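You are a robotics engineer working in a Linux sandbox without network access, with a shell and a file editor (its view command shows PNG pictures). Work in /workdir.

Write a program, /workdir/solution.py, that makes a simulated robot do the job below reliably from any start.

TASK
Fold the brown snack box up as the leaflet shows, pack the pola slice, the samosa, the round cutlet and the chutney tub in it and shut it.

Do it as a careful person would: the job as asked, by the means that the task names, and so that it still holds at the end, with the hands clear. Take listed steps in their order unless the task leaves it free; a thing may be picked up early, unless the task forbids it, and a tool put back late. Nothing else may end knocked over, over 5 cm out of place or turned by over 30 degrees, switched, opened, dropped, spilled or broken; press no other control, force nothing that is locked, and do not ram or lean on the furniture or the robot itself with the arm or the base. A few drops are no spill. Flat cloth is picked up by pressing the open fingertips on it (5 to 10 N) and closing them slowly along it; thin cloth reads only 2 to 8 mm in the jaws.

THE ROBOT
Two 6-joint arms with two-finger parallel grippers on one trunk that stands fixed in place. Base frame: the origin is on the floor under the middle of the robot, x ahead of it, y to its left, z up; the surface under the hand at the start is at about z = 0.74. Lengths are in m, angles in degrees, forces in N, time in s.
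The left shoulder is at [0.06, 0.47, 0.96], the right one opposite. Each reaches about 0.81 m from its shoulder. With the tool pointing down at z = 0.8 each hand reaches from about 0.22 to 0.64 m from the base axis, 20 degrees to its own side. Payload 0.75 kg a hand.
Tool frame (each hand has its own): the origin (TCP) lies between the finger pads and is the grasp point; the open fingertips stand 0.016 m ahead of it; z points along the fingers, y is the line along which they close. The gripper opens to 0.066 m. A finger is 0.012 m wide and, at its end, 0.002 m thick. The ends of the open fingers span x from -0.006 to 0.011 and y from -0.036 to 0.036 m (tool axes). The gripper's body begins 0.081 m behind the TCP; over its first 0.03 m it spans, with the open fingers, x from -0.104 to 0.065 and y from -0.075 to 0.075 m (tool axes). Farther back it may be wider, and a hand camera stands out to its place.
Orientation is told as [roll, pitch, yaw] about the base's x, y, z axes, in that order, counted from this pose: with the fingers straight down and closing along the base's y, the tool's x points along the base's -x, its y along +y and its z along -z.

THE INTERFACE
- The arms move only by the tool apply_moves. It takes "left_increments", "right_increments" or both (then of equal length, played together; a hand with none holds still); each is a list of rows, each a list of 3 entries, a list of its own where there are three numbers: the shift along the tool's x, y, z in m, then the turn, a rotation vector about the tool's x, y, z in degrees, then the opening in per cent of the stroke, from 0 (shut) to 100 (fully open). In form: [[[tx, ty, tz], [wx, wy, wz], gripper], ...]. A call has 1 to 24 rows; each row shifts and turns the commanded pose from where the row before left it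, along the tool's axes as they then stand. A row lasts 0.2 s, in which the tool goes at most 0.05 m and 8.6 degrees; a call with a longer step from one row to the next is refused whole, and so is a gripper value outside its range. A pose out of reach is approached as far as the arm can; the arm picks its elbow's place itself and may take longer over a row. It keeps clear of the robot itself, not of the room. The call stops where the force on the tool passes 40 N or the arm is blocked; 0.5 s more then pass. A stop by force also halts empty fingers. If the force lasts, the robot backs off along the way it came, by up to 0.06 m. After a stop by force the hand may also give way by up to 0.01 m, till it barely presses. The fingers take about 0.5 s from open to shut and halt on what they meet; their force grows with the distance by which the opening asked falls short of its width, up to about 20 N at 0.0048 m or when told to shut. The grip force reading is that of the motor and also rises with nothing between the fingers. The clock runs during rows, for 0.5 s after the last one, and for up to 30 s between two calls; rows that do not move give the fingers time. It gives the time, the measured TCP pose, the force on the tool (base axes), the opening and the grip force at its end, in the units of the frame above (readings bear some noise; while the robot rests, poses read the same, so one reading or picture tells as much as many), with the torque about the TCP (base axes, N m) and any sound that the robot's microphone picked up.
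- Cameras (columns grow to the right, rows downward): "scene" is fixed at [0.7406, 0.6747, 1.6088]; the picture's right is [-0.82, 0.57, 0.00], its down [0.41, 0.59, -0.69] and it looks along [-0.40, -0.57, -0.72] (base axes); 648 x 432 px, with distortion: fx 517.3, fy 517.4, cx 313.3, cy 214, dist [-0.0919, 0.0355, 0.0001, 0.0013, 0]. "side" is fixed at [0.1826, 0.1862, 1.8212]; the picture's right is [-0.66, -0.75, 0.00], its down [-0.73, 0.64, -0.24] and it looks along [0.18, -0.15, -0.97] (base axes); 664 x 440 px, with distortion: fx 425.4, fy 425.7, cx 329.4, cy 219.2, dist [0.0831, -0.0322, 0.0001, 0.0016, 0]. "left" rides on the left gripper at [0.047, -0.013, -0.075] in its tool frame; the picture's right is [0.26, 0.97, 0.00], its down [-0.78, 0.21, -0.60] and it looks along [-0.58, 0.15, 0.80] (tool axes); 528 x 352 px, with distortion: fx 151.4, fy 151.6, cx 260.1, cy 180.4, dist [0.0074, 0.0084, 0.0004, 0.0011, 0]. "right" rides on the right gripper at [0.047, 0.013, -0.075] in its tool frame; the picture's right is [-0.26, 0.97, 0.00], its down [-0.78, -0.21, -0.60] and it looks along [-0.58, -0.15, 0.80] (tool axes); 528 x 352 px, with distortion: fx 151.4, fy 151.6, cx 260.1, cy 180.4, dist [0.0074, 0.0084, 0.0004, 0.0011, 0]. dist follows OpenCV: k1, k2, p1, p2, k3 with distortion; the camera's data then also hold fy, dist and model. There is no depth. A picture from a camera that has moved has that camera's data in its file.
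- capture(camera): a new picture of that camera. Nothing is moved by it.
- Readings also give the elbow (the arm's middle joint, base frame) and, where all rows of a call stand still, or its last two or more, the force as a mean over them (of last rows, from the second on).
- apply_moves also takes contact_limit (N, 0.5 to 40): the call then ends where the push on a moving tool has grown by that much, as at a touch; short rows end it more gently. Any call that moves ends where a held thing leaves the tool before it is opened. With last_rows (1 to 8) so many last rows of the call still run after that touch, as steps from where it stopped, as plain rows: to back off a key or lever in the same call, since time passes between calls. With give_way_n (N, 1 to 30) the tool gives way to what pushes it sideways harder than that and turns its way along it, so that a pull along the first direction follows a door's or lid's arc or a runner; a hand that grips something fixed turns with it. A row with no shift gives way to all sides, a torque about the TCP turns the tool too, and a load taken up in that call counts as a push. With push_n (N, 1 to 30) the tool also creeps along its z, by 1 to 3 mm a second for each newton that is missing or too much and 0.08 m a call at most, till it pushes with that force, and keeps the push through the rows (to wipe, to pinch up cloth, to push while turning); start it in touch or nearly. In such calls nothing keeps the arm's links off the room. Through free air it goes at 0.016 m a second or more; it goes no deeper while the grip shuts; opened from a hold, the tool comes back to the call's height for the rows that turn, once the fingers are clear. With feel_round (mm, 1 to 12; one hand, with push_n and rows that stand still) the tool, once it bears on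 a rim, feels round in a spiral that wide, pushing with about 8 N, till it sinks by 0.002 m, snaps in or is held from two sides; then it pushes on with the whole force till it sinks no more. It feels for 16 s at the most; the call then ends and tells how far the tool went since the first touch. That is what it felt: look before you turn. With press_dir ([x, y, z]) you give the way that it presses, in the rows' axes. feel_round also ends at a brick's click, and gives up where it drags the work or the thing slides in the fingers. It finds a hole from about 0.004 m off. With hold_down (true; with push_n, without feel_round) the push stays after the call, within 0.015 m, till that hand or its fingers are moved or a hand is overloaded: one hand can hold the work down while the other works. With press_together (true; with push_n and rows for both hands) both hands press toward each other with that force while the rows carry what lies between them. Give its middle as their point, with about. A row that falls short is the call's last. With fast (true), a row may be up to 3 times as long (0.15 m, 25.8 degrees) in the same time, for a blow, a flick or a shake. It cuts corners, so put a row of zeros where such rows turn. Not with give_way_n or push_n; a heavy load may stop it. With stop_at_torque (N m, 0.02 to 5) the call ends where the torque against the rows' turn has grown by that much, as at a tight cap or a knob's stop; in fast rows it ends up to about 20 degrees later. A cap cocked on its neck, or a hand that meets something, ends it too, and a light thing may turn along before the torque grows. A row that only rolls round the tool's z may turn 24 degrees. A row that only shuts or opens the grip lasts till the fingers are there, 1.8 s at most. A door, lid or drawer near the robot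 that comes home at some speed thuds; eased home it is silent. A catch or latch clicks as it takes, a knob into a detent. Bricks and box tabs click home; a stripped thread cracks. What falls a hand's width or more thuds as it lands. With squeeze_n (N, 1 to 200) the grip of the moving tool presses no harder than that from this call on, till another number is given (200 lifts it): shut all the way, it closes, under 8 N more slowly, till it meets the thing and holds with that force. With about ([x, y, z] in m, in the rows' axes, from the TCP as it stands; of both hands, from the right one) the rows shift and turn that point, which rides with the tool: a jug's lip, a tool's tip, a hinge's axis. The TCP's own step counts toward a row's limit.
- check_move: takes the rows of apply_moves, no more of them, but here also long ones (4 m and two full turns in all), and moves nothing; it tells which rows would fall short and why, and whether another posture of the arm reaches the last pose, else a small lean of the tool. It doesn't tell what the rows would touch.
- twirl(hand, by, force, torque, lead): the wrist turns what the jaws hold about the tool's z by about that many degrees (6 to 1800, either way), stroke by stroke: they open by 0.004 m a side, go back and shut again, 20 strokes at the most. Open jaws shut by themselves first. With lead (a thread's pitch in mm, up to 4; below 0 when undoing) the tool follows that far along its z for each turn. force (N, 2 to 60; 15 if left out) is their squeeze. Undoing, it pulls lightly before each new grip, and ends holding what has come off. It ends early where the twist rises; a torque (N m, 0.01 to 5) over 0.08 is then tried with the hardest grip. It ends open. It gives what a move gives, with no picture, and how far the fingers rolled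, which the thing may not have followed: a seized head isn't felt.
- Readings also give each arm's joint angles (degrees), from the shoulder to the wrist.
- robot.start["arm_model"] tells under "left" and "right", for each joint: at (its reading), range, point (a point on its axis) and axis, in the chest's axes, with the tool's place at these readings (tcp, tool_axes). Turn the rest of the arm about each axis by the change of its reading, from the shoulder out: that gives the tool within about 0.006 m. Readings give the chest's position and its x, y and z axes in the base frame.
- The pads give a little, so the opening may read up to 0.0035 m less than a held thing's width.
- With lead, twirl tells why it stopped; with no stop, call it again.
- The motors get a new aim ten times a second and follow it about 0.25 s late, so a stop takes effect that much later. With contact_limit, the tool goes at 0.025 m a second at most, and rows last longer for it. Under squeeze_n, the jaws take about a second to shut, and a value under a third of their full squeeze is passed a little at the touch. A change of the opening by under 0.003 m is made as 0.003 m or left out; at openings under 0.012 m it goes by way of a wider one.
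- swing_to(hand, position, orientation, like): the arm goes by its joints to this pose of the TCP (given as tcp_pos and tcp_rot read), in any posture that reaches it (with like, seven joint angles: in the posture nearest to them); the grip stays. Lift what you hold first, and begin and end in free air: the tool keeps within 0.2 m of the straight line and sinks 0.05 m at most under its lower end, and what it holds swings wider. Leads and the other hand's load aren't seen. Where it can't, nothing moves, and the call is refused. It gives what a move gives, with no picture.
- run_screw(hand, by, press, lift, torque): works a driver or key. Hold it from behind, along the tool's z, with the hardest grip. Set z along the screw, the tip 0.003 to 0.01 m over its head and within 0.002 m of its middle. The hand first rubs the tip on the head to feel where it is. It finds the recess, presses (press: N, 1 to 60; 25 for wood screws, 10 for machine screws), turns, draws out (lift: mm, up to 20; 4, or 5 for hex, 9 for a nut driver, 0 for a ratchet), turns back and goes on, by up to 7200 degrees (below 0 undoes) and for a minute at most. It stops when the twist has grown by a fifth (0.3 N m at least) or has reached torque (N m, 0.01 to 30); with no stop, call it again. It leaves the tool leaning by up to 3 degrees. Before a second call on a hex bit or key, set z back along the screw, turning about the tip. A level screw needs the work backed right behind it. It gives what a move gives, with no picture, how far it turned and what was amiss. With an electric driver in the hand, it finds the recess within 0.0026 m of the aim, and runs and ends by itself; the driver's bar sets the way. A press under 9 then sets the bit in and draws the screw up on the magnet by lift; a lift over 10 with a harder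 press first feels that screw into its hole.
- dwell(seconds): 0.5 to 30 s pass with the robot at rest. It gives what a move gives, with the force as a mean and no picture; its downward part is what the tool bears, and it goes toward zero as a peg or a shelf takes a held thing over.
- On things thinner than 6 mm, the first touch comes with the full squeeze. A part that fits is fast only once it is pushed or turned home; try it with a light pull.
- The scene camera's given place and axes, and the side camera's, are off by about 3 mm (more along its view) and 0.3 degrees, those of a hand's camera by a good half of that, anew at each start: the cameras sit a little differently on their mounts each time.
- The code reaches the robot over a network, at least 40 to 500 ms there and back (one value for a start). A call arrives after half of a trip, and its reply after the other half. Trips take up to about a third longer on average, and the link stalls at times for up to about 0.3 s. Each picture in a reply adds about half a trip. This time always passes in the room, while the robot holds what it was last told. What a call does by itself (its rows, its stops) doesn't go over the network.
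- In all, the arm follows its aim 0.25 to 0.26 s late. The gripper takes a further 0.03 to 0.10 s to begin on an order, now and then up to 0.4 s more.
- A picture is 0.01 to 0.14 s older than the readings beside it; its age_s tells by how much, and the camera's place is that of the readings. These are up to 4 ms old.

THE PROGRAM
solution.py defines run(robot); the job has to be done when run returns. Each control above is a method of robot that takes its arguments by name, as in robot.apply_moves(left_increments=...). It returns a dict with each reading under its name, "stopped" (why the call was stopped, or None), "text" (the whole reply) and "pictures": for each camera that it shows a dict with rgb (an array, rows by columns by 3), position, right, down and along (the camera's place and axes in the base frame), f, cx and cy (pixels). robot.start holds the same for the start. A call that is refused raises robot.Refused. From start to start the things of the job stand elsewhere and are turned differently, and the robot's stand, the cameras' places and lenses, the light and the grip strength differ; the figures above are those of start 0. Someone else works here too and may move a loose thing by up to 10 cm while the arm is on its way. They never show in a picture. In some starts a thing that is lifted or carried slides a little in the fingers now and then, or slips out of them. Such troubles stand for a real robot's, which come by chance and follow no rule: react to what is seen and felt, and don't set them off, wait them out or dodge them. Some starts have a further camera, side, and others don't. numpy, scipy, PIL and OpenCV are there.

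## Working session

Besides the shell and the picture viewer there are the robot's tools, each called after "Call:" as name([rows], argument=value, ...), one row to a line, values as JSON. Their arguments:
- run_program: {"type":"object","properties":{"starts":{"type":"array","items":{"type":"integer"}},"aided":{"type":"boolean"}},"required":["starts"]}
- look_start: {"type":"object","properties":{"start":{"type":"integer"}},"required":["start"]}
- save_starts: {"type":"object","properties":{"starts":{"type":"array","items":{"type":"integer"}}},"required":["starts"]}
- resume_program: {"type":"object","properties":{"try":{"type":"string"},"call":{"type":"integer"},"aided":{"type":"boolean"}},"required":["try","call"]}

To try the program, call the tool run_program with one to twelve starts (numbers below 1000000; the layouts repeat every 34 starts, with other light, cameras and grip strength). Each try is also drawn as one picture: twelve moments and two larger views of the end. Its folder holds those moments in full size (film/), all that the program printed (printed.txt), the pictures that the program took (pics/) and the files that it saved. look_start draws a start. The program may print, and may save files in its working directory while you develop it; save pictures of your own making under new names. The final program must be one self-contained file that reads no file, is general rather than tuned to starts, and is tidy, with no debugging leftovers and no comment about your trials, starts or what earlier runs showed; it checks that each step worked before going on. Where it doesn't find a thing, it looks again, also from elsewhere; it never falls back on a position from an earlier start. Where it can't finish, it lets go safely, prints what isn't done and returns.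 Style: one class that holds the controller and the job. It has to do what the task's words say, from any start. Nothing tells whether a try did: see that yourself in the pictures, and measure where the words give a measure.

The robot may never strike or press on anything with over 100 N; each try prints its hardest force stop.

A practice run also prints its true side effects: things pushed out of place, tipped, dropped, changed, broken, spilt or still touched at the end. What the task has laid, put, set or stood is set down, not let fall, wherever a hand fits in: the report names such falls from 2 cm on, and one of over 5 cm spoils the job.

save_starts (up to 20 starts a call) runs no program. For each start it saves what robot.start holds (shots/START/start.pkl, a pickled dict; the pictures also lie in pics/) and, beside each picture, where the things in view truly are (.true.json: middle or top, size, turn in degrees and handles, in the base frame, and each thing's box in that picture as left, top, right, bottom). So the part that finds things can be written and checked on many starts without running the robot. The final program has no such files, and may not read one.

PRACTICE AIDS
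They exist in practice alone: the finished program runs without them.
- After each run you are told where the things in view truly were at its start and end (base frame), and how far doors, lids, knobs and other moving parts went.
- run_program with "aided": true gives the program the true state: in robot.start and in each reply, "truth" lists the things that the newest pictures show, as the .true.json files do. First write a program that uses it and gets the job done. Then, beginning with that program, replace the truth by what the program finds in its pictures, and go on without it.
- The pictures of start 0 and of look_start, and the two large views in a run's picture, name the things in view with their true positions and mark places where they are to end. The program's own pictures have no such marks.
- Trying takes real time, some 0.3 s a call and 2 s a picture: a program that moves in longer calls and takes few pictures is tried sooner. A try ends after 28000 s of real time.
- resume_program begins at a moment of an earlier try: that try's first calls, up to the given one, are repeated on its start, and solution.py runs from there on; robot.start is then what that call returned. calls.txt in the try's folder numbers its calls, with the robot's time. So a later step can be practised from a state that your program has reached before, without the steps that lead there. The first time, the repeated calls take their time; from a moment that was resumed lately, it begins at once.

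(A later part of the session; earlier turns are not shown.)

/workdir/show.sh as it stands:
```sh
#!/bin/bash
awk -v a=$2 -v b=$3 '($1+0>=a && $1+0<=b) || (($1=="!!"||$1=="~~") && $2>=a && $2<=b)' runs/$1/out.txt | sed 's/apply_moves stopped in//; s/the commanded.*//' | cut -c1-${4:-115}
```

```bash
cd /workdir && cat src/d_control.py
```

```text
# ---------------------------------------------------------------- the job

OTHER = dict(left='right', right='left')
PARKED = dict(left=np.array([0.3, 0.6, 1.0]), right=np.array([0.3, -0.45, 1.0]))
SET = 0.575             # the share of a fold that a crease keeps
LOCKED = dict({name: 89.6 for name in CREASES if 'side' in name or 'front' in name}, top=78.5, inner=100.5)
HALF_ROLLED = [dict(front=wall, top=min(0.6 * fold, 52), inner=max(0.4 * fold, fold - 52))
               for wall in range(20, 70, 4) for fold in range(28, 133, 8)]
ROLLED = [dict(front=wall, top=76, inner=102) for wall in (85, 89)]
LID_FOLDS = [dict(back=back, lid=lid) for back in range(7, 90, 8) for lid in np.arange(-2, 183 - back, 2.5) if lid < 110]
SPOTS = [(0.039, 0.041), (0.028, 0.03), (-0.041, 0.041), (0.041, -0.04), (-0.04, -0.04), (-0.05, 0.03), (0.03, -0.05),
         (-0.05, -0.05), (0, 0.045), (0.045, 0), (0, -0.045), (-0.045, 0), (0, 0)]

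# For each stage: the least x of the box's middle, how far that must be from the table's edge, the range of its y, how
# far before it the table must be free, and points of the box with the hand that works there and its longest reach.
STAGES = {
    'blank': (0.35, 0.05, (0.0, 0.24), 0, [('left', 0.0965, 0, 0.55)]),
    'sides': (0.4, 0.105, (0.0, 0.28), 0, [('left', 0.0965, -0.145, 0.575)]),
    'lifting': (0.365, 0.06, (0.0, 0.2), 0.2, [('right', 0, -0.1, 0.56), ('left', 0, 0.04, 0.58)]),
    'front': (0.365, 0.06, (0.0, 0.2), 0.16, [('right', 0, -0.1, 0.555), ('left', 0, 0.04, 0.58)]),
    'lid': (0.387, 0.1, (0.05, 0.2), 0, [('left', 0.11, 0.25, 0.54), ('right', 0, -0.01, 0.66)]),
    'packing': (0.375, 0.06, (0.02, 0.2), 0.125, [('right', 0.04, 0.04, 0.665), ('left', 0, 0.02, 0.6)]),
}


class Failure(Exception):
    """A step that could not be done."""


class BoxPacker:
    PARTS = dict(left=slice(BOX_SIZE, BOX_SIZE + 18), right=slice(BOX_SIZE + 18, BOX_SIZE + 36),
                 scene=slice(BOX_SIZE + 36, BOX_SIZE + 42), side=slice(BOX_SIZE + 42, BOX_SIZE + 48))

    def __init__(self, robot):
        self.robot = robot
        self.arms = {hand: make_arm(robot.start, hand) for hand in HANDS}
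        self.fixed = {name: np.zeros(6) for name in ('scene', 'side') if name in robot.start['pictures']}
        self.doubt = np.diag(np.r_[np.zeros(BOX_SIZE), ARM_DOUBT, ARM_DOUBT, ([0.004] * 3 + [0.005] * 3) * 2] ** 2)
        self.box = self.table_edge = self.room = self.trouble = None
        self.unsure = {}            # crease -> the folds that it may have by now
        self.packed = {}            # food -> its outline in the box's frame
        self.clicks = 0
        self.note(robot.start)
        for arm in self.arms.values():
            arm.aim = arm.q

    # ------------------------------------------------------------ moving

    def note(self, reply):
        self.reading = reply
        self.clicks += sum(line.count('click') for line in reply['text'].splitlines() if line.startswith('heard'))
        for hand, arm in self.arms.items():
            arm.q, _ = inverse(arm, np.array(reply[hand + '_tcp_pos']), from_rpy(reply[hand + '_tcp_rot']),
                               np.radians(reply[hand + '_joint angles'])[JOINTS])

    def pose(self, hand):
        """Where the tool is."""
        return true_pose(self.arms[hand], self.arms[hand].q)

    def aimed(self, hand):
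        """Where the tool was last sent."""
        return true_pose(self.arms[hand], self.arms[hand].aim)

    def sync(self, hand):
        """Make the robot's commanded pose known again; the hand must be in free air."""
        arm = self.arms[hand]
        p, R, _, _ = forward(arm, arm.q - give(arm, arm.q, np.zeros(6)))
        angles = Rotation.from_matrix(R @ DOWN).as_euler('xyz', degrees=True)
        self.note(self.robot.swing_to(hand=hand, position=p.tolist(), orientation=angles.tolist(),
                                      like=self.reading[hand + '_joint angles']))
        arm.command, arm.aim, arm.heading, arm.trim, arm.load = (p, R), arm.q, np.zeros(6), np.zeros(6), np.zeros(6)
        arm.adrift = False

    def rows_to(self, hand, q, opening, load):
        """Rows that bring the joints to q, with their friction and their give made up for."""
        arm = self.arms[hand]
        arm.heading = np.clip(arm.heading + (q - arm.aim) / np.radians(0.06), -1, 1)
        arm.aim, arm.opening, arm.load = q, opening, load
        p, R, _, _ = forward(arm, q - give(arm, q, load) + LAG * arm.heading + arm.trim)
        here, facing = arm.command
        twist = rotvec(facing.T @ R)
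        count = int(max(np.linalg.norm(p - here) / 0.048, np.degrees(np.linalg.norm(twist)) / 8.4)) + 1
        arm.command = p, R
        return [[((facing @ spin(twist * i / count)).T @ (p - here) / count).tolist(),
                 np.degrees(twist / count).tolist(), float(np.clip(100 * opening / STROKE, 0, 100))]
                for i in range(count)]

    def play(self, hand, rows, **options):
        for first in range(0, len(rows), 24):
            self.note(self.robot.apply_moves(**{hand + '_increments': rows[first:first + 24]}, **options))
            if self.reading['stopped'] or 'out of reach' in self.reading['text']:
                self.drop_commands()
                raise Failure(f'the {hand} arm was stopped')

    def drop_commands(self):
        """After a stop the robot goes on from where the tools are."""
        for hand, arm in self.arms.items():
            arm.command, arm.adrift, arm.opening = forward(arm, arm.q)[:2], True, self.reading[hand + '_opening']
            arm.aim, arm.heading, arm.trim, arm.load = arm.q, np.zeros(6), np.zeros(6), np.zeros(6)

    def path_rows(self, hand, stops, speed=0.15, rate=35):
        """Rows along straight lines through stops: dicts of p, R, opening and load, each kept if left out."""
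        arm, rows = self.arms[hand], []
        before = dict(vars(arm))
        for stop in stops:
            (here, facing), load = self.aimed(hand), arm.load
            p, R = stop.get('p', here), stop.get('R', facing)
            twist = rotvec(R @ facing.T)
            count = int(max(np.linalg.norm(p - here) / speed, np.degrees(np.linalg.norm(twist)) / rate) / 0.2) + 1
            count = max(count, stop.get('rows', 1))
            for t in np.arange(1, count + 1) / count:
                q, miss = joints_for(arm, here + t * (p - here), spin(t * twist) @ facing, arm.aim)
                if miss > 0.004:
                    vars(arm).update(before)
                    raise Failure(f'the {hand} arm cannot reach {np.round(p, 3)}')
                rows += self.rows_to(hand, q, stop.get('opening', arm.opening),
                                     load + t * (stop.get('load', load) - load))
        return rows

    def follow(self, hand, stops, speed=0.15, rate=35, **options):
        self.play(hand, self.path_rows(hand, stops, speed, rate), **options)

    def keep_on(self, hand, stop, via=(), speed=0.05, **options):
        """Go to a stop in touch with the card, also if that slips in the jaws, which ends the effort of both hands."""
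        other = OTHER[hand]
        before = {each: dict(zip('pR', self.aimed(each)), load=arm.load, opening=arm.opening, rows=1 if via else 2)
                  for each, arm in self.arms.items()}
        for tries_left in range(5, -1, -1):
            try:
                return self.follow(hand, [*via, {**before[hand], **stop}], speed, **options)
            except Failure:
                if not (tries_left and 'left the tool' in str(self.reading['stopped'])):
                    raise
            if before[other]['load'].any():
                self.sync(other)
                self.follow(other, [before[other]])
            self.sync(hand)
            via = via and [dict(load=before[hand]['load'], rows=2)]

    def headroom(self, p, least):
        """The height at which a tool over p is clear of the card and of all else that lies on the table."""
        if self.box is None:
            return TABLE + least
        card = card_points(self.box)
        off = np.maximum(np.linalg.norm(card[:, :2] - p[:2], axis=1) - 0.08, 0)
        return max(TABLE + least, (card[:, 2] - off).max() + 0.033)

    def above(self, hand, p, R, least):
        """The point over p that has headroom, drawn toward the shoulder as far as the reach demands."""
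        arm = self.arms[hand]
        high = np.r_[p[:2], max(p[2], self.headroom(p, least))]
        for _ in range(12):
            if high[0] < 0.3 or posture(arm, high, R, 12) is not None:
                break
            high = high + 0.005 * unit((arm.points[1] - high) * [1, 1, 0])
        return high

    def travel(self, hand, p, R, opening=None, least=0.085, level=False):
        """Go to a pose by the joints, over the top of everything; level keeps a load flat."""
        arm = self.arms[hand]
        goal = posture(arm, self.above(hand, p, R, least), R, 8)
        if goal is None:
            raise Failure(f'the {hand} arm cannot reach {np.round(p, 3)}')
        if not self.arms[OTHER[hand]].load.any() and abs(p[1]) < 0.4:
            self.park(OTHER[hand])
        here, facing = self.aimed(hand)
        rows = self.path_rows(hand, [dict(p=self.above(hand, here, facing, least), load=np.zeros(6))])
        if arm.adrift:
            self.play(hand, rows)
            self.sync(hand)
            rows = []
        start, arm.trim = arm.aim, np.zeros(6)
        count = int(np.degrees(abs(goal - start) / [4.5, 5, 6, 7, 7, 8]).max()) + 1
        for t in np.arange(1, count + 1) / count:
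            q = start + t * (goal - start)
            point, axes = true_pose(arm, q)
            point[2] = max(point[2], self.headroom(point, least))
            upright = spin(np.cross(axes @ unit(facing[2] + t * (R[2] - facing[2])), Z)) @ axes
            for wish in [upright] * level + [axes]:
                raised, miss = joints_for(arm, point, wish, q)
                if miss < 0.01:
                    q = raised
                    break
            rows += self.rows_to(hand, q, arm.opening if opening is None else opening, np.zeros(6))
        self.play(hand, rows)
        if np.linalg.norm(self.aimed(hand)[0] - p) > 0.001:
            self.follow(hand, [dict(p=p, R=R)])

    def park(self, hand):
        """Take a hand out of the other one's way and out of the cameras' sight of the box."""
        if np.linalg.norm(self.pose(hand)[0] - PARKED[hand]) > 0.03:
            self.travel(hand, PARKED[hand], DOWN, STROKE, 0.12)

    def settle(self, hand, within=0.0012, tries=4):
        """In free air, work off what the joints still miss of their aim."""
        arm = self.arms[hand]
        for _ in range(tries):
            miss = arm.aim - arm.q
            if np.linalg.norm(self.pose(hand)[0] - self.aimed(hand)[0]) < within and abs(miss).max() < 0.008:
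                break
            off = abs(miss) > np.radians(0.06)
            onward = off & (miss * arm.heading > 0)
            arm.trim = arm.trim + miss * np.where(onward, 1, 0.3 * off)
            arm.heading = np.where(off & ~onward, np.sign(miss), arm.heading)
            self.play(hand, self.rows_to(hand, arm.aim, arm.opening, arm.load))

    def give_in(self, hand):
        """In touch, accept the tool's place as it is, so that only the load asked for acts on it."""
        arm = self.arms[hand]
        off = np.r_[self.pose(hand)[0] - self.aimed(hand)[0], 0, 0, 0]
        arm.trim = arm.trim + np.linalg.solve(forward(arm, arm.q)[2], off)

    def style(self, hand, poses, leans=(0, 10, -10, 20, -20, 30, -30)):
        """The way round and the lean in which the arm goes most easily through poses(flip, lean), or None."""
        arm, costs = self.arms[hand], {}
        for lean in leans:
            if costs and abs(lean) > min(costs.values()):
                break
            for flip in (1, -1):
                path = poses(flip, lean)
                joints = track(arm, path)
                if joints is not None:
                    q = np.degrees(joints)
                    low = min((pose['p'] + HAND @ pose['R'].T)[:, 2].min() for pose in path) - TABLE
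                    costs[flip, lean] = (abs(lean) + 2 * max(0, 35 - q[:, 2].min()) + 2 * max(0, 22 - abs(q[:, 4]).min())
                                         + 500 * max(0, 0.04 - low) + 0.03 * abs(q[0, 5] - np.degrees(arm.aim[5]))
                                         + 0.02 * abs(q[:, 5]).max())
        return min(costs, key=costs.get, default=None)

    def let_go(self, hand, opening, rise=0.03):
        """Ease the grip, stop pressing, open the jaws and draw back along the fingers."""
        eased = min(opening, max(self.reading[hand + '_opening'] + 0.005, 0.012))
        p, R = self.aimed(hand)
        self.follow(hand, [dict(opening=eased, rows=3), dict(load=np.zeros(6)), dict(p=p - 0.004 * R[:, 2]),
                           dict(opening=opening, rows=2), dict(p=p - rise * R[:, 2])], speed=0.08, squeeze_n=200)

    def withdraw(self):
        """Let go of whatever the hands hold or press, and park them."""
        for hand in HANDS:
            for _ in range(3):
                try:
                    if np.linalg.norm(self.pose(hand)[0] - PARKED[hand]) > 0.03:
                        self.let_go(hand, min(STROKE, self.reading[hand + '_opening'] + 0.012), 0.025)
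                        self.arms[hand].laden = False
                        self.park(hand)
                    break
                except (Failure, self.robot.Refused):
                    self.drop_commands()

    # ------------------------------------------------------------ looking

    def view(self, camera, picture=None):
        """A picture from where its camera is believed to be, and how that place follows from the errors."""
        picture = picture or self.robot.capture(camera=camera)['pictures'][camera]
        follows = np.zeros((6, len(self.doubt)))
        if camera in self.fixed:
            view = make_view(picture)
            follows[:, self.PARTS[camera]] = np.eye(6)
            return dict(moved_view(view, view['position'], self.fixed[camera]), follows=follows)
        arm = self.arms[camera]
        view = make_view(picture, arm.mount, self.reading[camera + '_opening'], arm.laden)
        q, _ = inverse(arm, *view['tool'], arm.q)
        p, R = true_pose(arm, q)
        lever = R @ (arm.mount[0] + arm.error[12:15])
        stand, mount = np.eye(6), np.kron(np.eye(2), R)
        stand[:3, 3:], mount[:3, 3:] = -cross_matrix(p - arm.points[1]), cross_matrix(lever) @ R
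        follows[:, self.PARTS[camera]] = np.hstack([forward(arm, q + arm.error[:6])[2], stand, mount])
        return dict(view, position=p + lever, axes=arm.mount[1] @ (R @ spin(arm.error[15:])).T, tool=(p, R),
                    follows=follows)

    def fit(self, views, box, shift, twist, reaches, unsure=()):
        """One fit of the box, from a guess that may be off by shift (m) and twist (degrees)."""
        worked = {name for folds in self.unsure.values() for name in folds[0]}
        creases = [(4 if name in worked else 1.2) * (abs(box[name]) > 0.5 and name not in unsure) for name in CREASES]
        loose = np.r_[shift, shift, 0, 0, 0, np.radians([twist] + creases), np.zeros(len(self.doubt) - BOX_SIZE)]
        doubt = self.doubt + np.diag(loose ** 2)
        follows = np.vstack([np.eye(BOX_SIZE, len(doubt))] + [view['follows'] for view in views])
        jitter = np.concatenate([[1e-6] * BOX_SIZE] + [[0.0002] * 3 + [0.0003] * 3 if view['tool'] is None
                                                       else [0.0007] * 3 + [0.003] * 3 for view in views])
        prior = follows @ doubt @ follows.T + np.diag(jitter ** 2)
        state, posterior, support = fit_box(box, views, prior, reaches, unsure)
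        gain = np.linalg.solve(prior, follows @ doubt).T
        change = gain @ state
        found, visible = np.sum(list(support.values()), 0)
        seen = [moved_view(view, pivot(view), motion) for view, motion in zip(views, state[BOX_SIZE:].reshape(-1, 6))]
        return SimpleNamespace(box=moved_box(box, change), change=change, support=support, views=seen, found=found,
                               doubt=doubt - gain @ (prior - posterior) @ gain.T, share=found / max(visible, 60))

    def accept(self, fit):
        self.box, self.doubt = fit.box, (fit.doubt + fit.doubt.T) / 2
        self.doubt[6:BOX_SIZE] = self.doubt[:, 6:BOX_SIZE] = 0
        for hand, arm in self.arms.items():
            arm.error = arm.error + fit.change[self.PARTS[hand]]
        for name in self.fixed:
            self.fixed[name] = self.fixed[name] + fit.change[self.PARTS[name]]

    def look(self, *cameras, lost=False):
        """Find the box anew and measure the creases that have been worked on; returns how far it had moved."""
        views, before = [self.view(camera) for camera in cameras], self.box
        fit = self.fit(views, before, 0.006, 2, (16, 12, 8, 5, 3, 3), self.unsure)
        if lost or fit.share < 0.6:
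            views += [self.view(camera) for camera in self.fixed if camera not in cameras]
            guesses = [before] + [search_box(some, before, before['p'] - 0.15, before['p'] + 0.15,
                                             yaw_of(before['R']) + np.arange(-40, 41, 4))
                                  for some in (views, views[-len(self.fixed):])]
            fit = max((self.fit(views, guess, 0.012, 4, (20, 16, 12, 8, 5, 3, 3), self.unsure) for guess in guesses),
                      key=lambda fit: fit.share)
        self.check(fit)
        share = fit.share
        if self.unsure:
            box = dict(fit.box)
            for name in sorted(self.unsure, key=CREASES.index):
                box.update(max(self.unsure[name], key=lambda folds: fold_score(fit.views, dict(box, **folds), name)))
            fit = self.fit(views, box, 0.004, 1.5, (5, 3, 3))
        if max(share, fit.share) < 0.45:
            raise Failure('the box is not to be made out')
        self.accept(fit)
        self.unsure = {}
        return np.linalg.norm(self.box['p'] - before['p']) + 0.1 * np.linalg.norm(rotvec(self.box['R'] @ before['R'].T))

    def may_be(self, name, low, high, step=3):
        """Have the next look measure a crease between these angles."""
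        self.unsure[name] = [{name: angle} for angle in np.arange(low, high + 1, step)]

    def approach(self, hand, pose, opening=STROKE):
        """Hover at a pose and look from there; what was planned holds only if the box is still about where it was."""
        self.travel(hand, pose['p'], pose['R'], opening)
        if self.look(hand) > 0.025:
            raise Failure('the box has moved')

    def view_from(self, hand, point, height, yaw=0, roll=0):
        """Go over a point to look at it, with the tool leaning and drawn toward the shoulder as far as it must."""
        outward = unit((point - self.arms[hand].points[1]) * [1, 1, 0])
        heading = turn(outward, roll) @ turn(Z, np.degrees(np.arctan2(outward[1], outward[0])) + yaw) @ DOWN
        for lean, short in [(lean, 0) for lean in (0, 10, 20, 30)] + [(35, 0.02 * n) for n in range(12)]:
            R = turn(np.cross(outward, Z), lean) @ heading
            p = point - short * outward - height * R[:, 2]
            p[2] = max(p[2], self.headroom(p, 0.085))
            if posture(self.arms[hand], p, R, 25) is not None:
                break
        self.travel(hand, p, R, STROKE)

    def at(self, *point):
        """A point of the box's frame (m, z from the table) in the base frame."""
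        return self.box['p'] + self.box['R'] @ (np.array(point) - CARD / 2 * Z)

    # ------------------------------------------------------------ the work place

    def survey(self):
        """Find the blank, learn from it how the arms truly stand, and map the table."""
        for hand in HANDS:
            self.sync(hand)
            self.park(hand)
        views = [self.view(camera) for camera in self.fixed]
        self.find_blank(views)
        for hand, middle in (('right', -0.13), ('left', 0.02)):
            for height, yaw, roll in ((0.16, 0, 0), (0.12, -65, 15), (0.12, 60, -15), (0.1, -25, -5)):
                self.view_from(hand, self.at(0, middle, 0), height, yaw, roll)
                picture, doubt = self.robot.capture(camera=hand)['pictures'][hand], self.doubt
                self.accept(self.fit([self.view(hand, picture)], self.box, 0, 0, (25, 25, 25, 16, 16, 12, 8, 5, 3)))
                self.doubt = doubt
                fit = self.fit([self.view(hand, picture)], self.box, 0, 0, (8, 5, 3, 3))
                self.check(fit)
                if fit.share < 0.4:
                    raise Failure('the blank is not to be made out')
                self.accept(fit)
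                views += fit.views
        self.table_edge, self.room = map_table(views, self.box)

    def find_blank(self, views):
        for _ in range(2):
            guess = search_box(views, flat_box(0, 0, 0), (0.2, -0.3), (0.75, 0.5), range(-180, 180, 4))
            fit = self.fit(views, guess, 0.01, 3, (8, 8, 5, 3, 3))
            self.check(fit)
            if fit.share > 0.5:
                return self.accept(fit)
            self.view_from('left', np.array([0.4, 0.15, TABLE]), 0.28)
            views = [self.view(camera) for camera in ('left', *self.fixed)]
        raise Failure('the blank is not to be seen')

    def place_box(self, stage, exactly=False):
        """Slide the box, unless it already lies well, to where the hands reach the points of a stage of the work."""
        nearest, support, span, free, reaches = STAGES[stage]
        outline = np.r_[(card_points(self.box)[::4] - self.box['p']) @ self.box['R'], [(-0.02, -free, 0), (0.02, -free, 0)]]
        flat = max(self.box['near side'], self.box['far side']) < 60
        slack = (0.045 if flat else 0.015) / (4 if exactly or 'reach' in str(self.trouble) else 1)

        def cost(places, yaw):
            points, R = places[:, None] + outline @ turn(Z, yaw).T, turn(Z, yaw)[:2, :2]
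            crowded = 0.02 - self.room(points) - np.minimum(points[..., 2] - TABLE, 0.02) * (points[..., 1] < places[:, 1:2])
            terms = [10 * crowded.max(1), 3 * (nearest - places[:, 0]), 5 * (self.table_edge + support - places[:, 0]),
                     span[0] - places[:, 1], places[:, 1] - span[1]]
            terms += [np.linalg.norm(places[:, :2] + R @ [x, y] - self.arms[hand].points[1, :2], axis=1) - most
                      for hand, x, y, most in reaches]
            return np.maximum(terms, 0).sum(0)

        for _ in range(4):
            here, yaw = self.box['p'], yaw_of(self.box['R'])
            places = np.array([(x, y, here[2]) for x in np.arange(0.3, 0.56, 0.005) for y in np.arange(-0.06, 0.36, 0.005)])
            costs = cost(places, yaw * flat)
            snug = np.max([cost(places + step, yaw * flat) for step in (0.01 * X, -0.01 * X, 0.012 * Y, -0.012 * Y)], 0)
            best = np.argmin(costs + 0.3 * snug + 0.01 * np.linalg.norm(places - here, axis=1))
            if (flat or abs(yaw) < 7) and cost(here[None], yaw)[0] < costs[best] + slack:
                return
            self.trace('left', f'place {stage} {I(places[best][:2] * 1000)} {costs[best]:.3f} now {cost(here[None], yaw)[0]:.3f}')
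            self.lift_off('left')
            (self.drag_blank if flat else self.shift_box)(places[best])

    def drag_blank(self, place):
        """Wipe the flat blank toward a place with the fingertips, which it follows by a little over half."""
        def pose(share, flip, lean, up=0.0, force=0.0):
            point = self.at(0, y, CARD + up) + (share / 0.6 - 1 / 3) * shift
            return pressing(tip_at(point, jaws_across(crease_frame(self.box, 'back'), 0, flip, lean)), point, -force * Z)

        shift = (place - self.box['p']) * min(1, 0.11 / np.linalg.norm(place - self.box['p']))
        for y in (0.03, 0.12, 0.22):
            style = self.style('left', lambda *style: [pose(0, *style, 0.07), pose(0, *style), pose(1, *style)], (0, 15, -15))
            if style:
                break
        else:
            raise Failure('the blank is out of reach')
        self.approach('left', pose(0, *style, 0.07))
        self.follow('left', [pose(0, *style, 0.008)], speed=0.08)
        self.follow('left', [pose(0, *style), dict(pose(0, *style, force=11), rows=3), pose(1, *style, force=11)], speed=0.05)
        self.lift_off('left')
        self.box['p'] = self.box['p'] + shift
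        self.look('left', lost=True)

    def shift_box(self, place):
        """Take a standing wall by its faces and slide the box to another place, square to the table."""
        def grip(share, flip, lean, height=0.022):
            box = dict(self.box, p=self.box['p'] + share * (place - self.box['p']),
                       R=turn(Z, (1 - share) * yaw_of(self.box['R'])))
            crease = crease_frame(box, name, along)
            out = -0.003 if name == 'front' else 0.008 / np.tan(np.radians(box[name]))
            return tip_at(in_plane(crease, out, height), jaws_across(crease, 0, flip, lean))

        for hand, name, along in (('left', 'near side', 0), ('left', 'far side', 0), ('left', 'far side', -0.06),
                                  ('left', 'near side', 0.06), ('right', 'front', 0), ('right', 'near side', -0.05)):
            style = self.box[name] >= 60 and self.style(hand, lambda *style: [
                grip(0, *style, 0.07), grip(0, *style), grip(0.5, *style), grip(1, *style), grip(1, *style, 0.07)],
                (0, 10, -10, 20, -20))
            if style:
                break
        else:
            raise Failure('no wall of the box is within reach')
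        self.approach(hand, grip(0, *style, 0.07), 0.05)
        self.follow(hand, [grip(0, *style, 0.055), grip(0, *style), dict(opening=0, rows=4)], speed=0.08, squeeze_n=12)
        self.trace(hand, f'grip {name} {along} {style}')
        if self.reading[hand + '_opening'] > 0.001:
            self.follow(hand, [grip(share, *style) for share in (0.25, 0.5, 0.75, 1)] + [dict(rows=2)], speed=0.08, rate=15)
            self.box.update(p=place, R=np.eye(3))
        self.let_go(hand, 0.04, 0.05)
        self.look(hand)
```

```bash
cd /workdir && cat lab.py && ./show.sh 124_start1 698 830 150; ls runs/124_start1 runs/124_start1/pics | tail -60 | tr '\n' ' '
```

```text
import os,sys,pickle,glob,time,traceback
exec(compile(''.join(open(f).read() for f in sorted(glob.glob('/workdir/src/[a-y]_*.py'))),'ALL','exec'))
np.set_printoptions(precision=4,suppress=True,linewidth=220)
TN={'front':'front wall','top':'wall top','inner':'inner wall','back':'back wall','lid':'lid','tuck':'lid flap','near side':'left side','far side':'right side','near front ear':'left front ear','far front ear':'right front ear','near back ear':'left back ear','far back ear':'right back ear','near wing':'left lid wing','far wing':'right lid wing'}
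def I(v): return ','.join(str(int(round(x))) for x in v)
def short(k): return ''.join(w[0] for w in k.split()) if ' ' in k else k
def draw(view,box,scale=1):
    im=cv2.resize(view['rgb'].clip(0,255).astype('u1')[...,::-1],None,fx=scale,fy=scale,interpolation=cv2.INTER_CUBIC)
    r=visible_rims(view,panel_frames(box))
    if len(r['index']):
        off,cl=find_edges(view,r,3)
        for p,b,o,c in zip(r['pixel'],r['bare'],off,cl):
            col=((0,255,0) if b else (255,255,0)) if c>.3 and abs(o)<1.6 else (0,0,255)
            cv2.circle(im,tuple(np.round(((p+.5)*scale-.5)*16).astype(int)),int(14*scale**.5),col,-1,cv2.LINE_AA,4)
    cs,_=cv2.findContours(cv2.resize(view['hidden'],None,fx=scale,fy=scale).astype('u1'),0,2); cv2.drawContours(im,cs,-1,(255,0,255),1)
    return im
class Spy:
    def __init__(s,robot):
        s.r=robot; s.start=robot.start; s.Refused=robot.Refused; s.T={}; s.n=0; s.up(robot.start); s.pics=[]
    def up(s,r):
        for t in r.get('truth') or []: s.T[t['name'].replace('brown snack box','').strip()]=t
    def __getattr__(s,k):
        def f(**kw):
            r=getattr(s.r,k)(**kw); s.up(r); s.n+=1
            if k=='capture': s.pics.append((kw['camera'],r['pictures'][kw['camera']]))
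            if r.get('stopped') or 'out of reach' in r['text']: print('   !!',s.n,k,str(r.get('stopped'))[:(260 if 'held' in str(r.get('stopped')) else 90)],[l[20:260] for l in r['text'].split('\n') if 'reach' in l])
            snd=[l for l in r['text'].split('\n') if 'heard' in l]
            if snd: print('   ~~',s.n,snd)
            return r
        return f
class Lab(BoxPacker):
    def __init__(s,robot,run=None,n=0):
        sys.stdout=open('out.txt','w',buffering=1); s.spy=s.robot=Spy(robot); s.k=0; s.done=0; s.last={}; s.t0=time.time()
        if run: s.load(run,n)
        else: super().__init__(s.spy)
    def tbox(s,box=None):
        T=s.spy.T; b=dict(box or s.box or flat_box(0,0,0))
        if '' in T: b['p']=np.array(T['']['centre'][:2]+[.7415]); b['R']=turn(Z,T['']['yaw'])
        for k,n in TN.items():
            if n in T: b[k]=T[n]['now']
        return b
    def ang(s):
        T=s.spy.T
        if '' not in T: return ''
        b=T['']; now={short(k):T[n]['now'] for k,n in TN.items() if n in T}; now['T']=np.array(b['centre'][:2]+[b['yaw']/1e3])*1e3; now['tilt']=b['tilt']
        ch=[k for k in now if np.max(abs(now[k]-s.last.get(k,0)))>.9]; s.last.update({k:now[k] for k in ch})
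        return ' '.join(f"{k}={I(np.atleast_1d(now[k]))}" for k in ch)
    def trace(s,h,tag=''):
        if s.box is None: return print(tag)
        r=s.reading; p,R=s.pose(h); a,A=s.aimed(h); Rb=s.box['R']
        print(f"{s.spy.n:3d} {tag} {h[0]}",I(Rb.T@(p-s.at(0,0,0))*1e3),'e',I(Rb.T@(p-a)*1e3),'F',I(Rb.T@r[h+'_wrist_force']),'o',round(r[h+'_opening']*1e3,1),s.ang())
        if 'TROUBLE' in tag and 'stopped' not in tag: print('   ',' < '.join(f.name for f in traceback.extract_tb(sys.exc_info()[2])[::-1][:4]))
    show=trace
    def check(s,fit):
        if fit.share<.6: print(f'   weak {fit.found:.0f} {fit.share:.2f} views {len(fit.views)}'); [cv2.imwrite(f'weak{s.spy.n:04d}_{i}.jpg',draw(v,fit.box,1.5)) for i,v in enumerate(fit.views)]
    def accept(s,fit):
        old=s.box or fit.box; super().accept(fit); b=s.box; t=s.tbox()
        if s.room is None or not hasattr(s,'bias'): s.bias=b['p']-t['p']
        bad=(np.linalg.norm((b['p']-t['p']-s.bias)[:2])>.0045 or any(abs(b[k]-t[k])>6 for k in s.unsure) or fit.share<.55) and '' in s.spy.T
        print(f"{s.spy.n:3d} {'BADFIT' if bad else 'FIT'} {fit.found:.0f} {fit.share:.2f} d",I((b['p']-t['p']-s.bias)[:2]*1e3),round(yaw_of(b['R'])-yaw_of(t['R']),1),' '.join(f"{short(k)}={b[k]:.0f}/{t[k]:.0f}"+'!'*int(abs(b[k]-t[k])>5) for k in CREASES if k in s.unsure or (abs(b[k]-t[k])>9 and '' in s.spy.T) or abs(b[k]-old[k])>4))
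        for i,v in enumerate(fit.views): cv2.imwrite(f'fit{s.spy.n:04d}_{i}.jpg',draw(v,b,1.5))
    def look(s,*c,**k):
        st=s.state(); s.spy.pics=[]
        try: return super().look(*c,**k)
        finally: pickle.dump((st,{k:v for k,v in s.reading.items() if k!='pictures'},c,s.spy.pics,s.tbox()),open(f'look{s.spy.n:04d}.pkl','wb'))
    def state(s):
        d={k:v for k,v in s.__dict__.items() if k not in('robot','spy','reading','room','t0')}
        if s.room is not None: d['room_']=[c.cell_contents for c in s.room.__closure__]
        return pickle.dumps(dict(d,TT=s.spy.T))
    def setstate(s,b):
        s.__dict__.update(pickle.loads(b)); s.room=None
        if hasattr(s,'room_'):
            low,room,step=s.room_; s.room=lambda points: sample(room,(points[...,:2]-low)/step)
    def dump(s):
        open(f'state{s.spy.n}.pkl','wb').write(s.state()); print('dump',s.spy.n,'step',s.done,f'real {time.time()-s.t0:.0f}s')
    def load(s,run,n):
        s.setstate(open(glob.glob(f'/workdir/runs/{run}*/state{n}.pkl')[0],'rb').read()); s.spy.T=s.TT; s.spy.up(s.spy.start); c=s.clicks; s.note(s.spy.start); s.clicks=c; s.spy.n=n
    def go(s,upto=99,tries=3):
        steps=s.steps()
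        while s.done<min(upto,len(steps)):
            print('==',steps[s.done][0])
            if not s.attempt(steps[s.done][1],tries): print('GAVE UP'); break
            s.done+=1; s.dump()
        if s.done==len(steps): s.withdraw(); print('DONE')
def which(robot):
    t=robot.start['time']; best=[]
    for f in sorted(glob.glob('/workdir/runs/*/state*.pkl'))[::-1]:
        d,n=f.split('/')[-2],int(f.split('state')[-1][:-4])
        try: l=[x for x in open(f'/workdir/runs/{d}/calls.txt') if x.startswith(f'{n} ')]
        except OSError: continue
        if l: best.append((abs(float(l[0].split()[1])-t),d,n))
    e,d,n=min(best,key=lambda b:b[0]); assert e<.8,(e,d,n,t)
    return d,n
698 FIT 202 0.79 d -1,2 -0.3 back=36/33 lid=-5/-1
698 place packing 385,35 0.000 now 0.037 l -92,170,180 e 1,-2,2 F 0,0,-2 o 50.4 
701 FIT 92 0.75 d 0,1 -0.6 
702 grip near side 0 (-1, 0) l -97,-4,36 e 0,-1,-3 F 1,0,2 o 2.2 T=426,59,2
705 FIT 90 0.77 d 0,-1 -0.2 
712 seen pola slice namespace(score=0.8763891458511353, p=array([ 0.334, -0.264,  0.75 ]), yaw=280, inside=np.False_) r -47,-295,110 e -1,1,0 F 4,2,-2
715 again None r -49,-290,67 e 0,0,-1 F 0,1,2 o 65.5 
715 TROUBLE Failure('the pola slice has moved') l -85,564,263 e 1,-1,3 F 2,0,0 o 65.9 
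719 FIT 284 0.86 d 0,-3 0.2 
723 FIT 421 0.84 d 0,-2 0.1 
729 seen pola slice namespace(score=0.9026216864585876, p=array([ 0.366, -0.262,  0.75 ]), yaw=280, inside=np.False_) r -19,-295,109 e 0,1,-1 F 0,0,2 
734 again (array([ 0.   , -0.001,  0.   ]), 2, 0.9522702097892761) r -20,-286,68 e -1,1,-1 F -4,-2,1 o 65.5 
740 grip r -18,-283,34 e 1,4,5 F -1,-1,10 o 41.0 
746 FIT 325 0.80 d 0,-1 -0.6 
757 set r -166,-448,34 e 3,-2,8 F -2,-2,16 o 38.5 back=31 fbe=89 T=426,219,13
759 TROUBLE Failure('the box has moved') l -35,398,263 e -1,-1,3 F 1,-1,0 o 65.9 
763 FIT 274 0.83 d 0,-1 0.2 
767 FIT 357 0.75 d 0,0 0.3 
767 place packing 385,35 0.000 now 0.192 l -35,398,263 e -1,-1,3 F 1,0,0 o 65.9 
770 FIT 92 0.76 d 1,-1 0.6 
771 grip near side 0 (-1, 0) l -98,-3,38 e -1,0,-2 F -1,0,0 o 2.2 T=425,220,14
774 FIT 93 0.78 d 0,-1 -0.7 
799 TROUBLE Failure('the pola slice is not to be seen') l -82,563,263 e 0,-2,3 F 2,1,1 o 65.9 T=387,35,1
803 FIT 279 0.85 d 0,-2 -0.5 
807 FIT 415 0.84 d 0,-2 -0.4 
870_side.json 870_side.png 872_right.json 872_right.png 873_scene.json 873_scene.png 874_side.json 874_side.png 876_right.json 876_right.png 877_scene.json 877_scene.png 878_side.json 878_side.png 881_scene.json 881_scene.png 882_side.json 882_side.png 884_right.json 884_right.png 885_scene.json 885_scene.png 886_side.json 886_side.png 888_right.json 888_right.png 889_scene.json 889_scene.png 890_side.json 890_side.png 892_right.json 892_right.png 893_scene.json 893_scene.png 894_side.json 894_side.png 896_right.json 896_right.png 897_scene.json 897_scene.png 898_side.json 898_side.png 900_right.json 900_right.png 901_scene.json 901_scene.png 902_side.json 902_side.png 904_right.json 904_right.png 905_scene.json 905_scene.png 906_side.json 906_side.png 908_right.json 908_right.png 909_scene.json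 909_scene.png 910_side.json 910_side.png 
```

```bash
cd /workdir && ./show.sh 124_start31 680 830 150;  ls runs/124_start31/pics | tail -40 | tr '\n' ' '
```

```text
684 again (array([-0.003,  0.001,  0.   ]), -1, 0.955790638923645) r 291,-296,71 e -1,-1,0 F -3,-1,1 o 65.5 
691 grip r 292,-292,34 e 2,2,3 F -4,0,2 o 38.0 
   !! 693  row 8 (right hand): the held thing left the tool; 
694 TROUBLE Failure('the right arm was stopped') l -81,566,262 e 0,0,0 F 1,0,0 o 66.1 
700 BADFIT 296 0.84 d -2,-4 -0.4 
704 FIT 380 0.85 d -2,-3 -0.5 
710 seen pola slice namespace(score=0.8354116678237915, p=array([ 0.619, -0.155,  0.75 ]), yaw=88, inside=np.False_) r 206,-205,93 e 0,-1,-1 F -6,-3,1
713 again (array([-0.004, -0.011,  0.   ]), -7, 0.8362625241279602) r 233,-197,70 e 0,1,0 F 1,1,1 o 65.9 
720 grip r 232,-208,35 e 3,0,5 F -5,-3,2 o 42.3 
725 FIT 241 0.81 d -2,-4 0.0 
732 set r 59,37,49 e 20,6,27 F 4,-1,11 o 42.7 back=34 T=291,77,1 tilt=48
774 seen pola slice namespace(score=0.6675613522529602, p=array([0.338, 0.114, 0.743]), yaw=24, inside=np.True_) r 7,26,96 e -3,-1,-1 F -1,-7,0 o 65.5
774 place packing 385,35 0.000 now 0.367 l -23,541,263 e 0,0,0 F 0,0,0 o 66.1 
781 TROUBLE Failure('the box is not to be made out') l 95,-6,87 e -1,0,-1 F -4,4,1 o 50.0 T=248,79,-6
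789 TROUBLE Failure('the box is not to be made out') l -20,541,262 e -1,0,2 F 3,2,1 o 66.1 T=249,79,-6
797 TROUBLE Failure('the box is not to be made out') l -21,541,261 e -2,0,1 F 1,1,0 o 66.1 
805 TROUBLE Failure('the box is not to be made out') l -22,541,261 e -2,0,1 F 1,0,0 o 66.1 T=250,78,-5
813 TROUBLE Failure('the box is not to be made out') l -22,541,261 e -3,0,1 F 0,1,0 o 66.1 
829_scene.json 829_scene.png 830_side.json 830_side.png 832_right.json 832_right.png 833_scene.json 833_scene.png 834_side.json 834_side.png 837_scene.json 837_scene.png 838_side.json 838_side.png 840_right.json 840_right.png 841_scene.json 841_scene.png 842_side.json 842_side.png 845_scene.json 845_scene.png 846_side.json 846_side.png 848_right.json 848_right.png 849_scene.json 849_scene.png 850_side.json 850_side.png 853_scene.json 853_scene.png 854_side.json 854_side.png 856_right.json 856_right.png 857_scene.json 857_scene.png 858_side.json 858_side.png 
```

```bash
cd /workdir && cat mont.py; ls runs/124_start1/pics | awk -F_ '$1>=730 && $1<=770' | grep png | tr '\n' ' '; sed -n '735,760p' runs/124_start1/calls.txt | cut -c1-200; grep -v '^ *$' runs/124_start1/out.txt | sed -n '/^729/,/^759/p' | cut -c1-250
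```

```text
import sys,cv2,numpy as np
def mont(files,out,cols=4,w=480,labels=None):
    ims=[]
    for i,f in enumerate(files):
        im=cv2.imread(f) if isinstance(f,str) else f
        im=cv2.resize(im,(w,int(w*2/3)),interpolation=cv2.INTER_AREA if im.shape[1]>w else cv2.INTER_CUBIC)
        cv2.putText(im,str(labels[i] if labels else i),(5,18),0,0.6,(0,255,255),2)
        ims.append(im)
    while len(ims)%cols: ims.append(np.zeros_like(ims[0]))
    cv2.imwrite(out,np.vstack([np.hstack(ims[i:i+cols]) for i in range(0,len(ims),cols)]))
if __name__=='__main__':
    mont(sys.argv[4:],sys.argv[1],int(sys.argv[2]),int(sys.argv[3]),labels=[f.split('/')[-1][:-4] for f in sys.argv[4:]])
732_right.png 737_left.png 744_left.png 745_scene.png 748_left.png 752_left.png 755_right.png 756_scene.png 757_side.png 759_right.png 762_right.png 765_scene.png 766_side.png 768_right.png 769_scene.png 770_side.png 735 1205.9 s apply_moves
736 1206.8 s apply_moves
737 1207.6 s apply_moves
738 1208.4 s apply_moves
739 1209.6 s apply_moves
740 1216.8 s apply_moves
741 1219.0 s apply_moves
742 1224.7 s apply_moves
743 1228.1 s apply_moves
744 1228.2 s capture
745 1228.4 s capture
746 1228.5 s capture
747 1230.9 s apply_moves
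748 1236.4 s apply_moves
749 1239.6 s apply_moves
750 1240.5 s apply_moves
751 1241.3 s apply_moves
752 1242.1 s apply_moves
753 1242.9 s apply_moves
754 1243.7 s apply_moves
755 1244.5 s apply_moves
756 1245.7 s apply_moves
757 1247.4 s apply_moves
758 1249.0 s apply_moves
759 1251.0 s apply_moves
760 1253.4 s apply_moves
729 seen pola slice namespace(score=0.9026216864585876, p=array([ 0.366, -0.262,  0.75 ]), yaw=280, inside=np.False_) r -19,-295,109 e 0,1,-1 F 0,0,2 o 65.5 
734 again (array([ 0.   , -0.001,  0.   ]), 2, 0.9522702097892761) r -20,-286,68 e -1,1,-1 F -4,-2,1 o 65.5 
740 grip r -18,-283,34 e 1,4,5 F -1,-1,10 o 41.0 
746 FIT 325 0.80 d 0,-1 -0.6 
757 set r -166,-448,34 e 3,-2,8 F -2,-2,16 o 38.5 back=31 fbe=89 T=426,219,13
759 TROUBLE Failure('the box has moved') l -35,398,263 e -1,-1,3 F 1,-1,0 o 65.9 
```

```bash
cd /workdir && ls runs/124_start1/*07[2-9][0-9]*.jpg; python3 mont.py v/m.png 3 560 runs/124_start1/fit0723_*.jpg runs/124_start1/fit0746_*.jpg runs/124_start1/fit0763_*.jpg
```

```text
runs/124_start1/fit0723_0.jpg
runs/124_start1/fit0723_1.jpg
runs/124_start1/fit0723_2.jpg
runs/124_start1/fit0746_0.jpg
runs/124_start1/fit0746_1.jpg
runs/124_start1/fit0746_2.jpg
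runs/124_start1/fit0763_0.jpg
runs/124_start1/fit0763_1.jpg
runs/124_start1/fit0767_0.jpg
runs/124_start1/fit0767_1.jpg
runs/124_start1/fit0767_2.jpg
runs/124_start1/fit0770_0.jpg
runs/124_start1/fit0774_0.jpg
```

View /workdir/v/m.png

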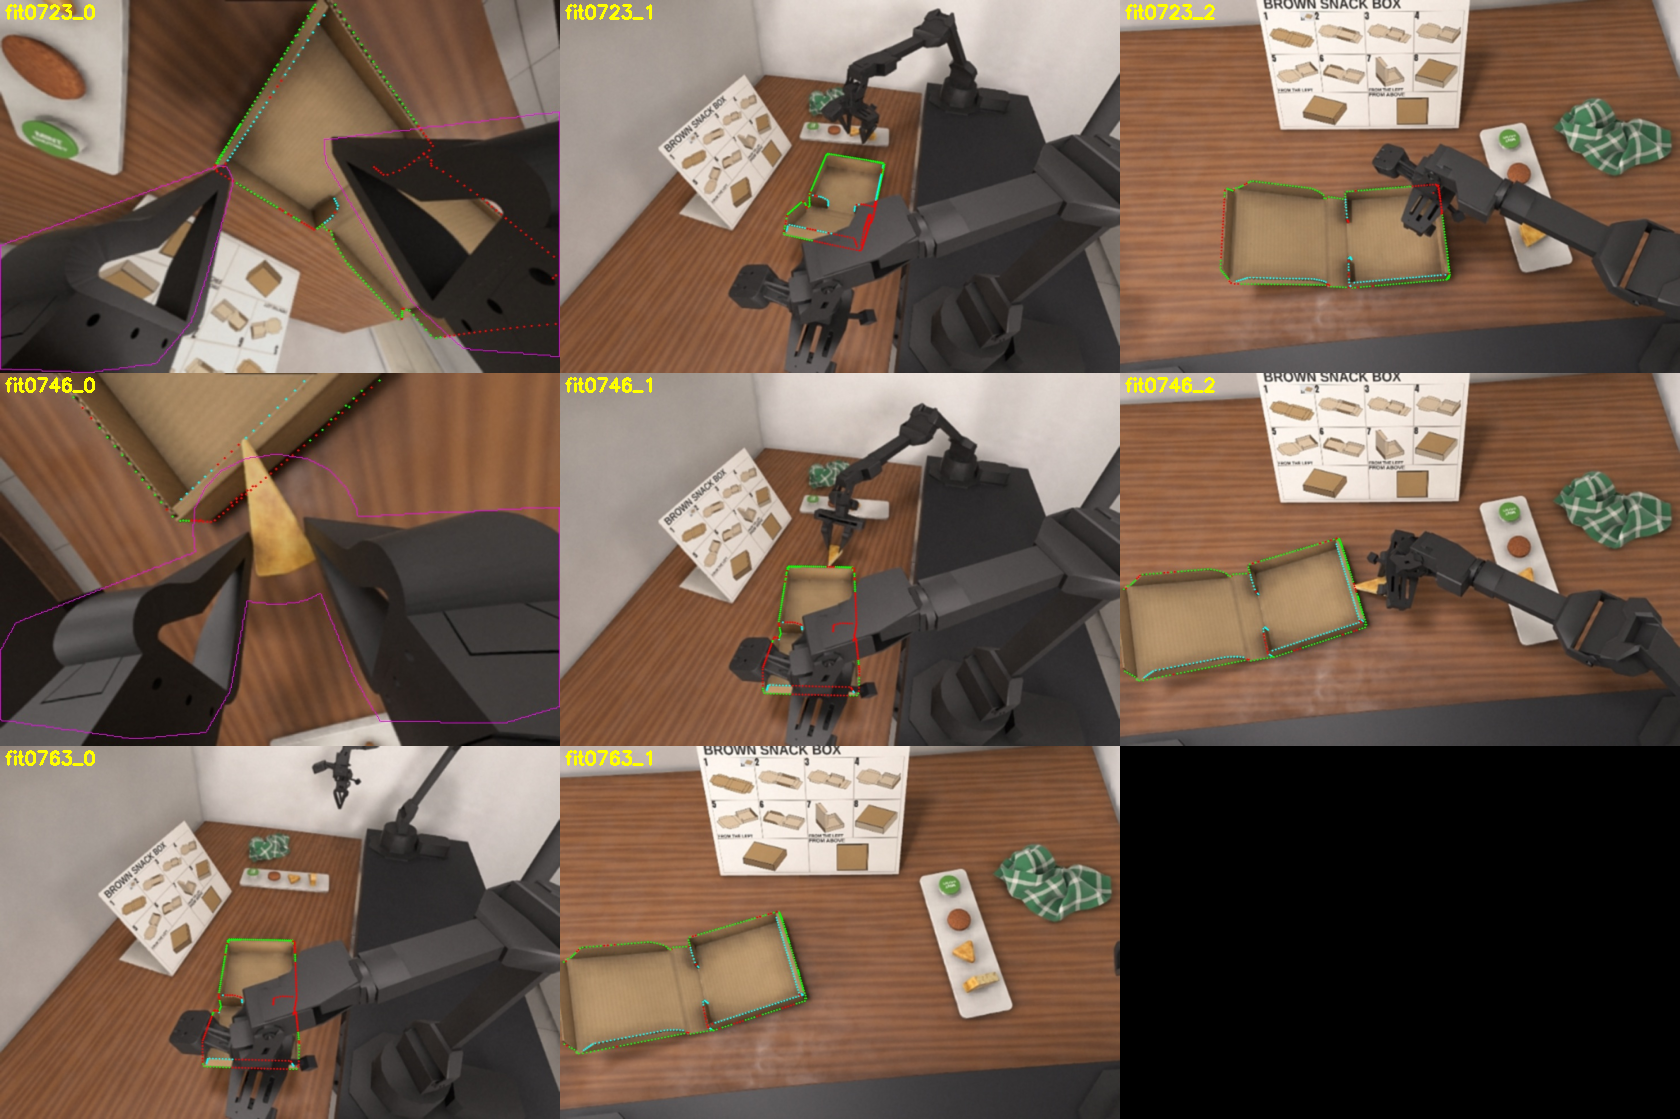

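```bash
cd /workdir && sed -n '/^FOODS\|^BOARD\|^def _ring/,$p' src/b_vision.py | head -90; ls runs/124_start31/*0[67][0-9][0-9]*.jpg | tail -22 | tr '\n' ' '; cat shots/1/pics/*side.true.json 2>/dev/null | head -c 100; ls shots/1 shots/1/pics
```

```text
def _ring(radius, count=24, start=0, span=360, centre=(0, 0)):
    angles = np.radians(start + np.linspace(0, span, count, endpoint=span < 360))
    return np.c_[np.cos(angles), np.sin(angles)] * radius + centre


def _food(colour, height, period, outline, grips):
    """A thing to pack: outline in mm, the turn after which it repeats, grips as (jaw direction, x, y, width)."""
    return SimpleNamespace(colour=colour, height=height / 1000, period=period, outline=np.array(outline) / 1000,
                           grips=[(way, np.array([x, y, 0]) / 1000, width / 1000) for way, x, y, width in grips])


FOODS = {
    'pola slice': _food('yellow', 22, 360, np.r_[_ring(1.5, 3, -70, 140, (47, 0)), _ring(78, 5, 162.5, 35, (51, 0))],
                        [(90, -3, 0, 38), (98, -3, 0, 38), (82, -3, 0, 38)]),
    'samosa': _food('yellow', 19, 120,
                    np.concatenate([_ring(6, 5, a - 60, 120, _ring(21.5, 3)[a // 120]) for a in (0, 120, 240)]),
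                    [(a, *_ring(5.3, 3)[a // 120], 45) for a in (0, 120, 240)]),
    'round cutlet': _food('red', 19, 1, _ring(24.5), [(a, 0, 0, 50) for a in range(0, 180, 15)]),
    'chutney tub': _food('green', 23, 1, _ring(23.5), [(a, 0, 0, 47) for a in range(0, 180, 15)]),
}
BOARD = TABLE + 0.01


def food_colour(view, colour):
    """How much each pixel looks like food of this colour, from 0 to 1."""
    red, yellow, _ = against_wood(view)
    ramps = dict(yellow=[(yellow - 0.1) / 0.1, (red + 0.3) / 0.06, (view['tan'] - 0.02) / 0.08],
                 red=[(red - 0.04) / 0.07, (0.3 - yellow) / 0.08],
                 green=[(-0.33 - red) / 0.1, (yellow + 0.08) / 0.1])[colour]
    return np.prod(np.clip(ramps, 0, 1), 0).astype('f') * (view['hidden'] == 0)


def match_food(view, name, low, high, floor, step):
    """The best match of a food's outline between two corners: its score, place and turn."""
    food, half = FOODS[name], int(0.07 / step)
    low, high = np.array(low[:2]) - half * step, np.array(high[:2]) + (half + 1) * step
    colour = sample(food_colour(view, food.colour), ground_pixels(view, low, high, floor + 0.9 * food.height, step))

    def best(food, colour):
        found = []
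        for yaw in range(0, food.period, 3 if step < 0.002 else 8):
            corners = (food.outline @ turn(Z, yaw)[:2, :2].T / step + half) * 16
            inside = cv2.fillConvexPoly(np.zeros((2 * half + 1,) * 2, 'u1'), corners.astype(np.int32), 1, shift=4)
            ring = (inside == 0) & (cv2.distanceTransform(1 - inside, cv2.DIST_L2, 5) < 0.016 / step)
            scores = cv2.matchTemplate(colour, ((inside - 0.6 * ring) / inside.sum()).astype('f'), cv2.TM_CCORR)
            found.append(cv2.minMaxLoc(scores)[1::2] + (yaw,))
        return max(found)

    for _ in range(3):
        score, (column, row), yaw = best(food, colour)
        around = np.pad(colour, half // 3)[row:row + 2 * (half + half // 3), column:column + 2 * (half + half // 3)]
        if all(best(rival, around)[0] < score for rival in FOODS.values()
               if rival.colour == food.colour and rival is not food):
            return SimpleNamespace(score=score, p=np.r_[low + (np.array([column, row]) + half) * step, floor], yaw=yaw)
        cv2.circle(colour, (column + half, row + half), int(0.04 / step), 0, -1)
    return SimpleNamespace(score=0.0, p=np.r_[low, floor], yaw=0)


def food_outline(name, p, yaw):
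    return p[:2] + FOODS[name].outline @ turn(Z, yaw)[:2, :2].T


def gap(outline, points):
    """The least distance of points from an outline, negative inside it."""
    return min((-cv2.pointPolygonTest(outline.astype('f') * 1000, tuple(point[:2] * 1000), True) / 1000
                for point in points), default=1.0)


runs/124_start31/fit0669_0.jpg runs/124_start31/fit0700_0.jpg runs/124_start31/fit0700_1.jpg runs/124_start31/fit0704_0.jpg runs/124_start31/fit0704_1.jpg runs/124_start31/fit0704_2.jpg runs/124_start31/fit0725_0.jpg runs/124_start31/fit0725_1.jpg runs/124_start31/fit0725_2.jpg runs/124_start31/weak0781_0.jpg runs/124_start31/weak0781_1.jpg runs/124_start31/weak0781_2.jpg runs/124_start31/weak0785_0.jpg runs/124_start31/weak0785_1.jpg runs/124_start31/weak0789_0.jpg runs/124_start31/weak0789_1.jpg runs/124_start31/weak0789_2.jpg runs/124_start31/weak0793_0.jpg runs/124_start31/weak0793_1.jpg runs/124_start31/weak0797_0.jpg runs/124_start31/weak0797_1.jpg runs/124_start31/weak0797_2.jpg {"time_s": 0.0, "things": [{"name": "brown snack box", "centre": [0.453, 0.095, 0.741], "size": [0.1shots/1:
pics
start.pkl

shots/1/pics:
000_left.json
000_left.png
000_left.true.json
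000_right.json
000_right.png
000_right.true.json
000_scene.json
000_scene.png
000_scene.true.json
000_side.json
000_side.png
000_side.true.json
```

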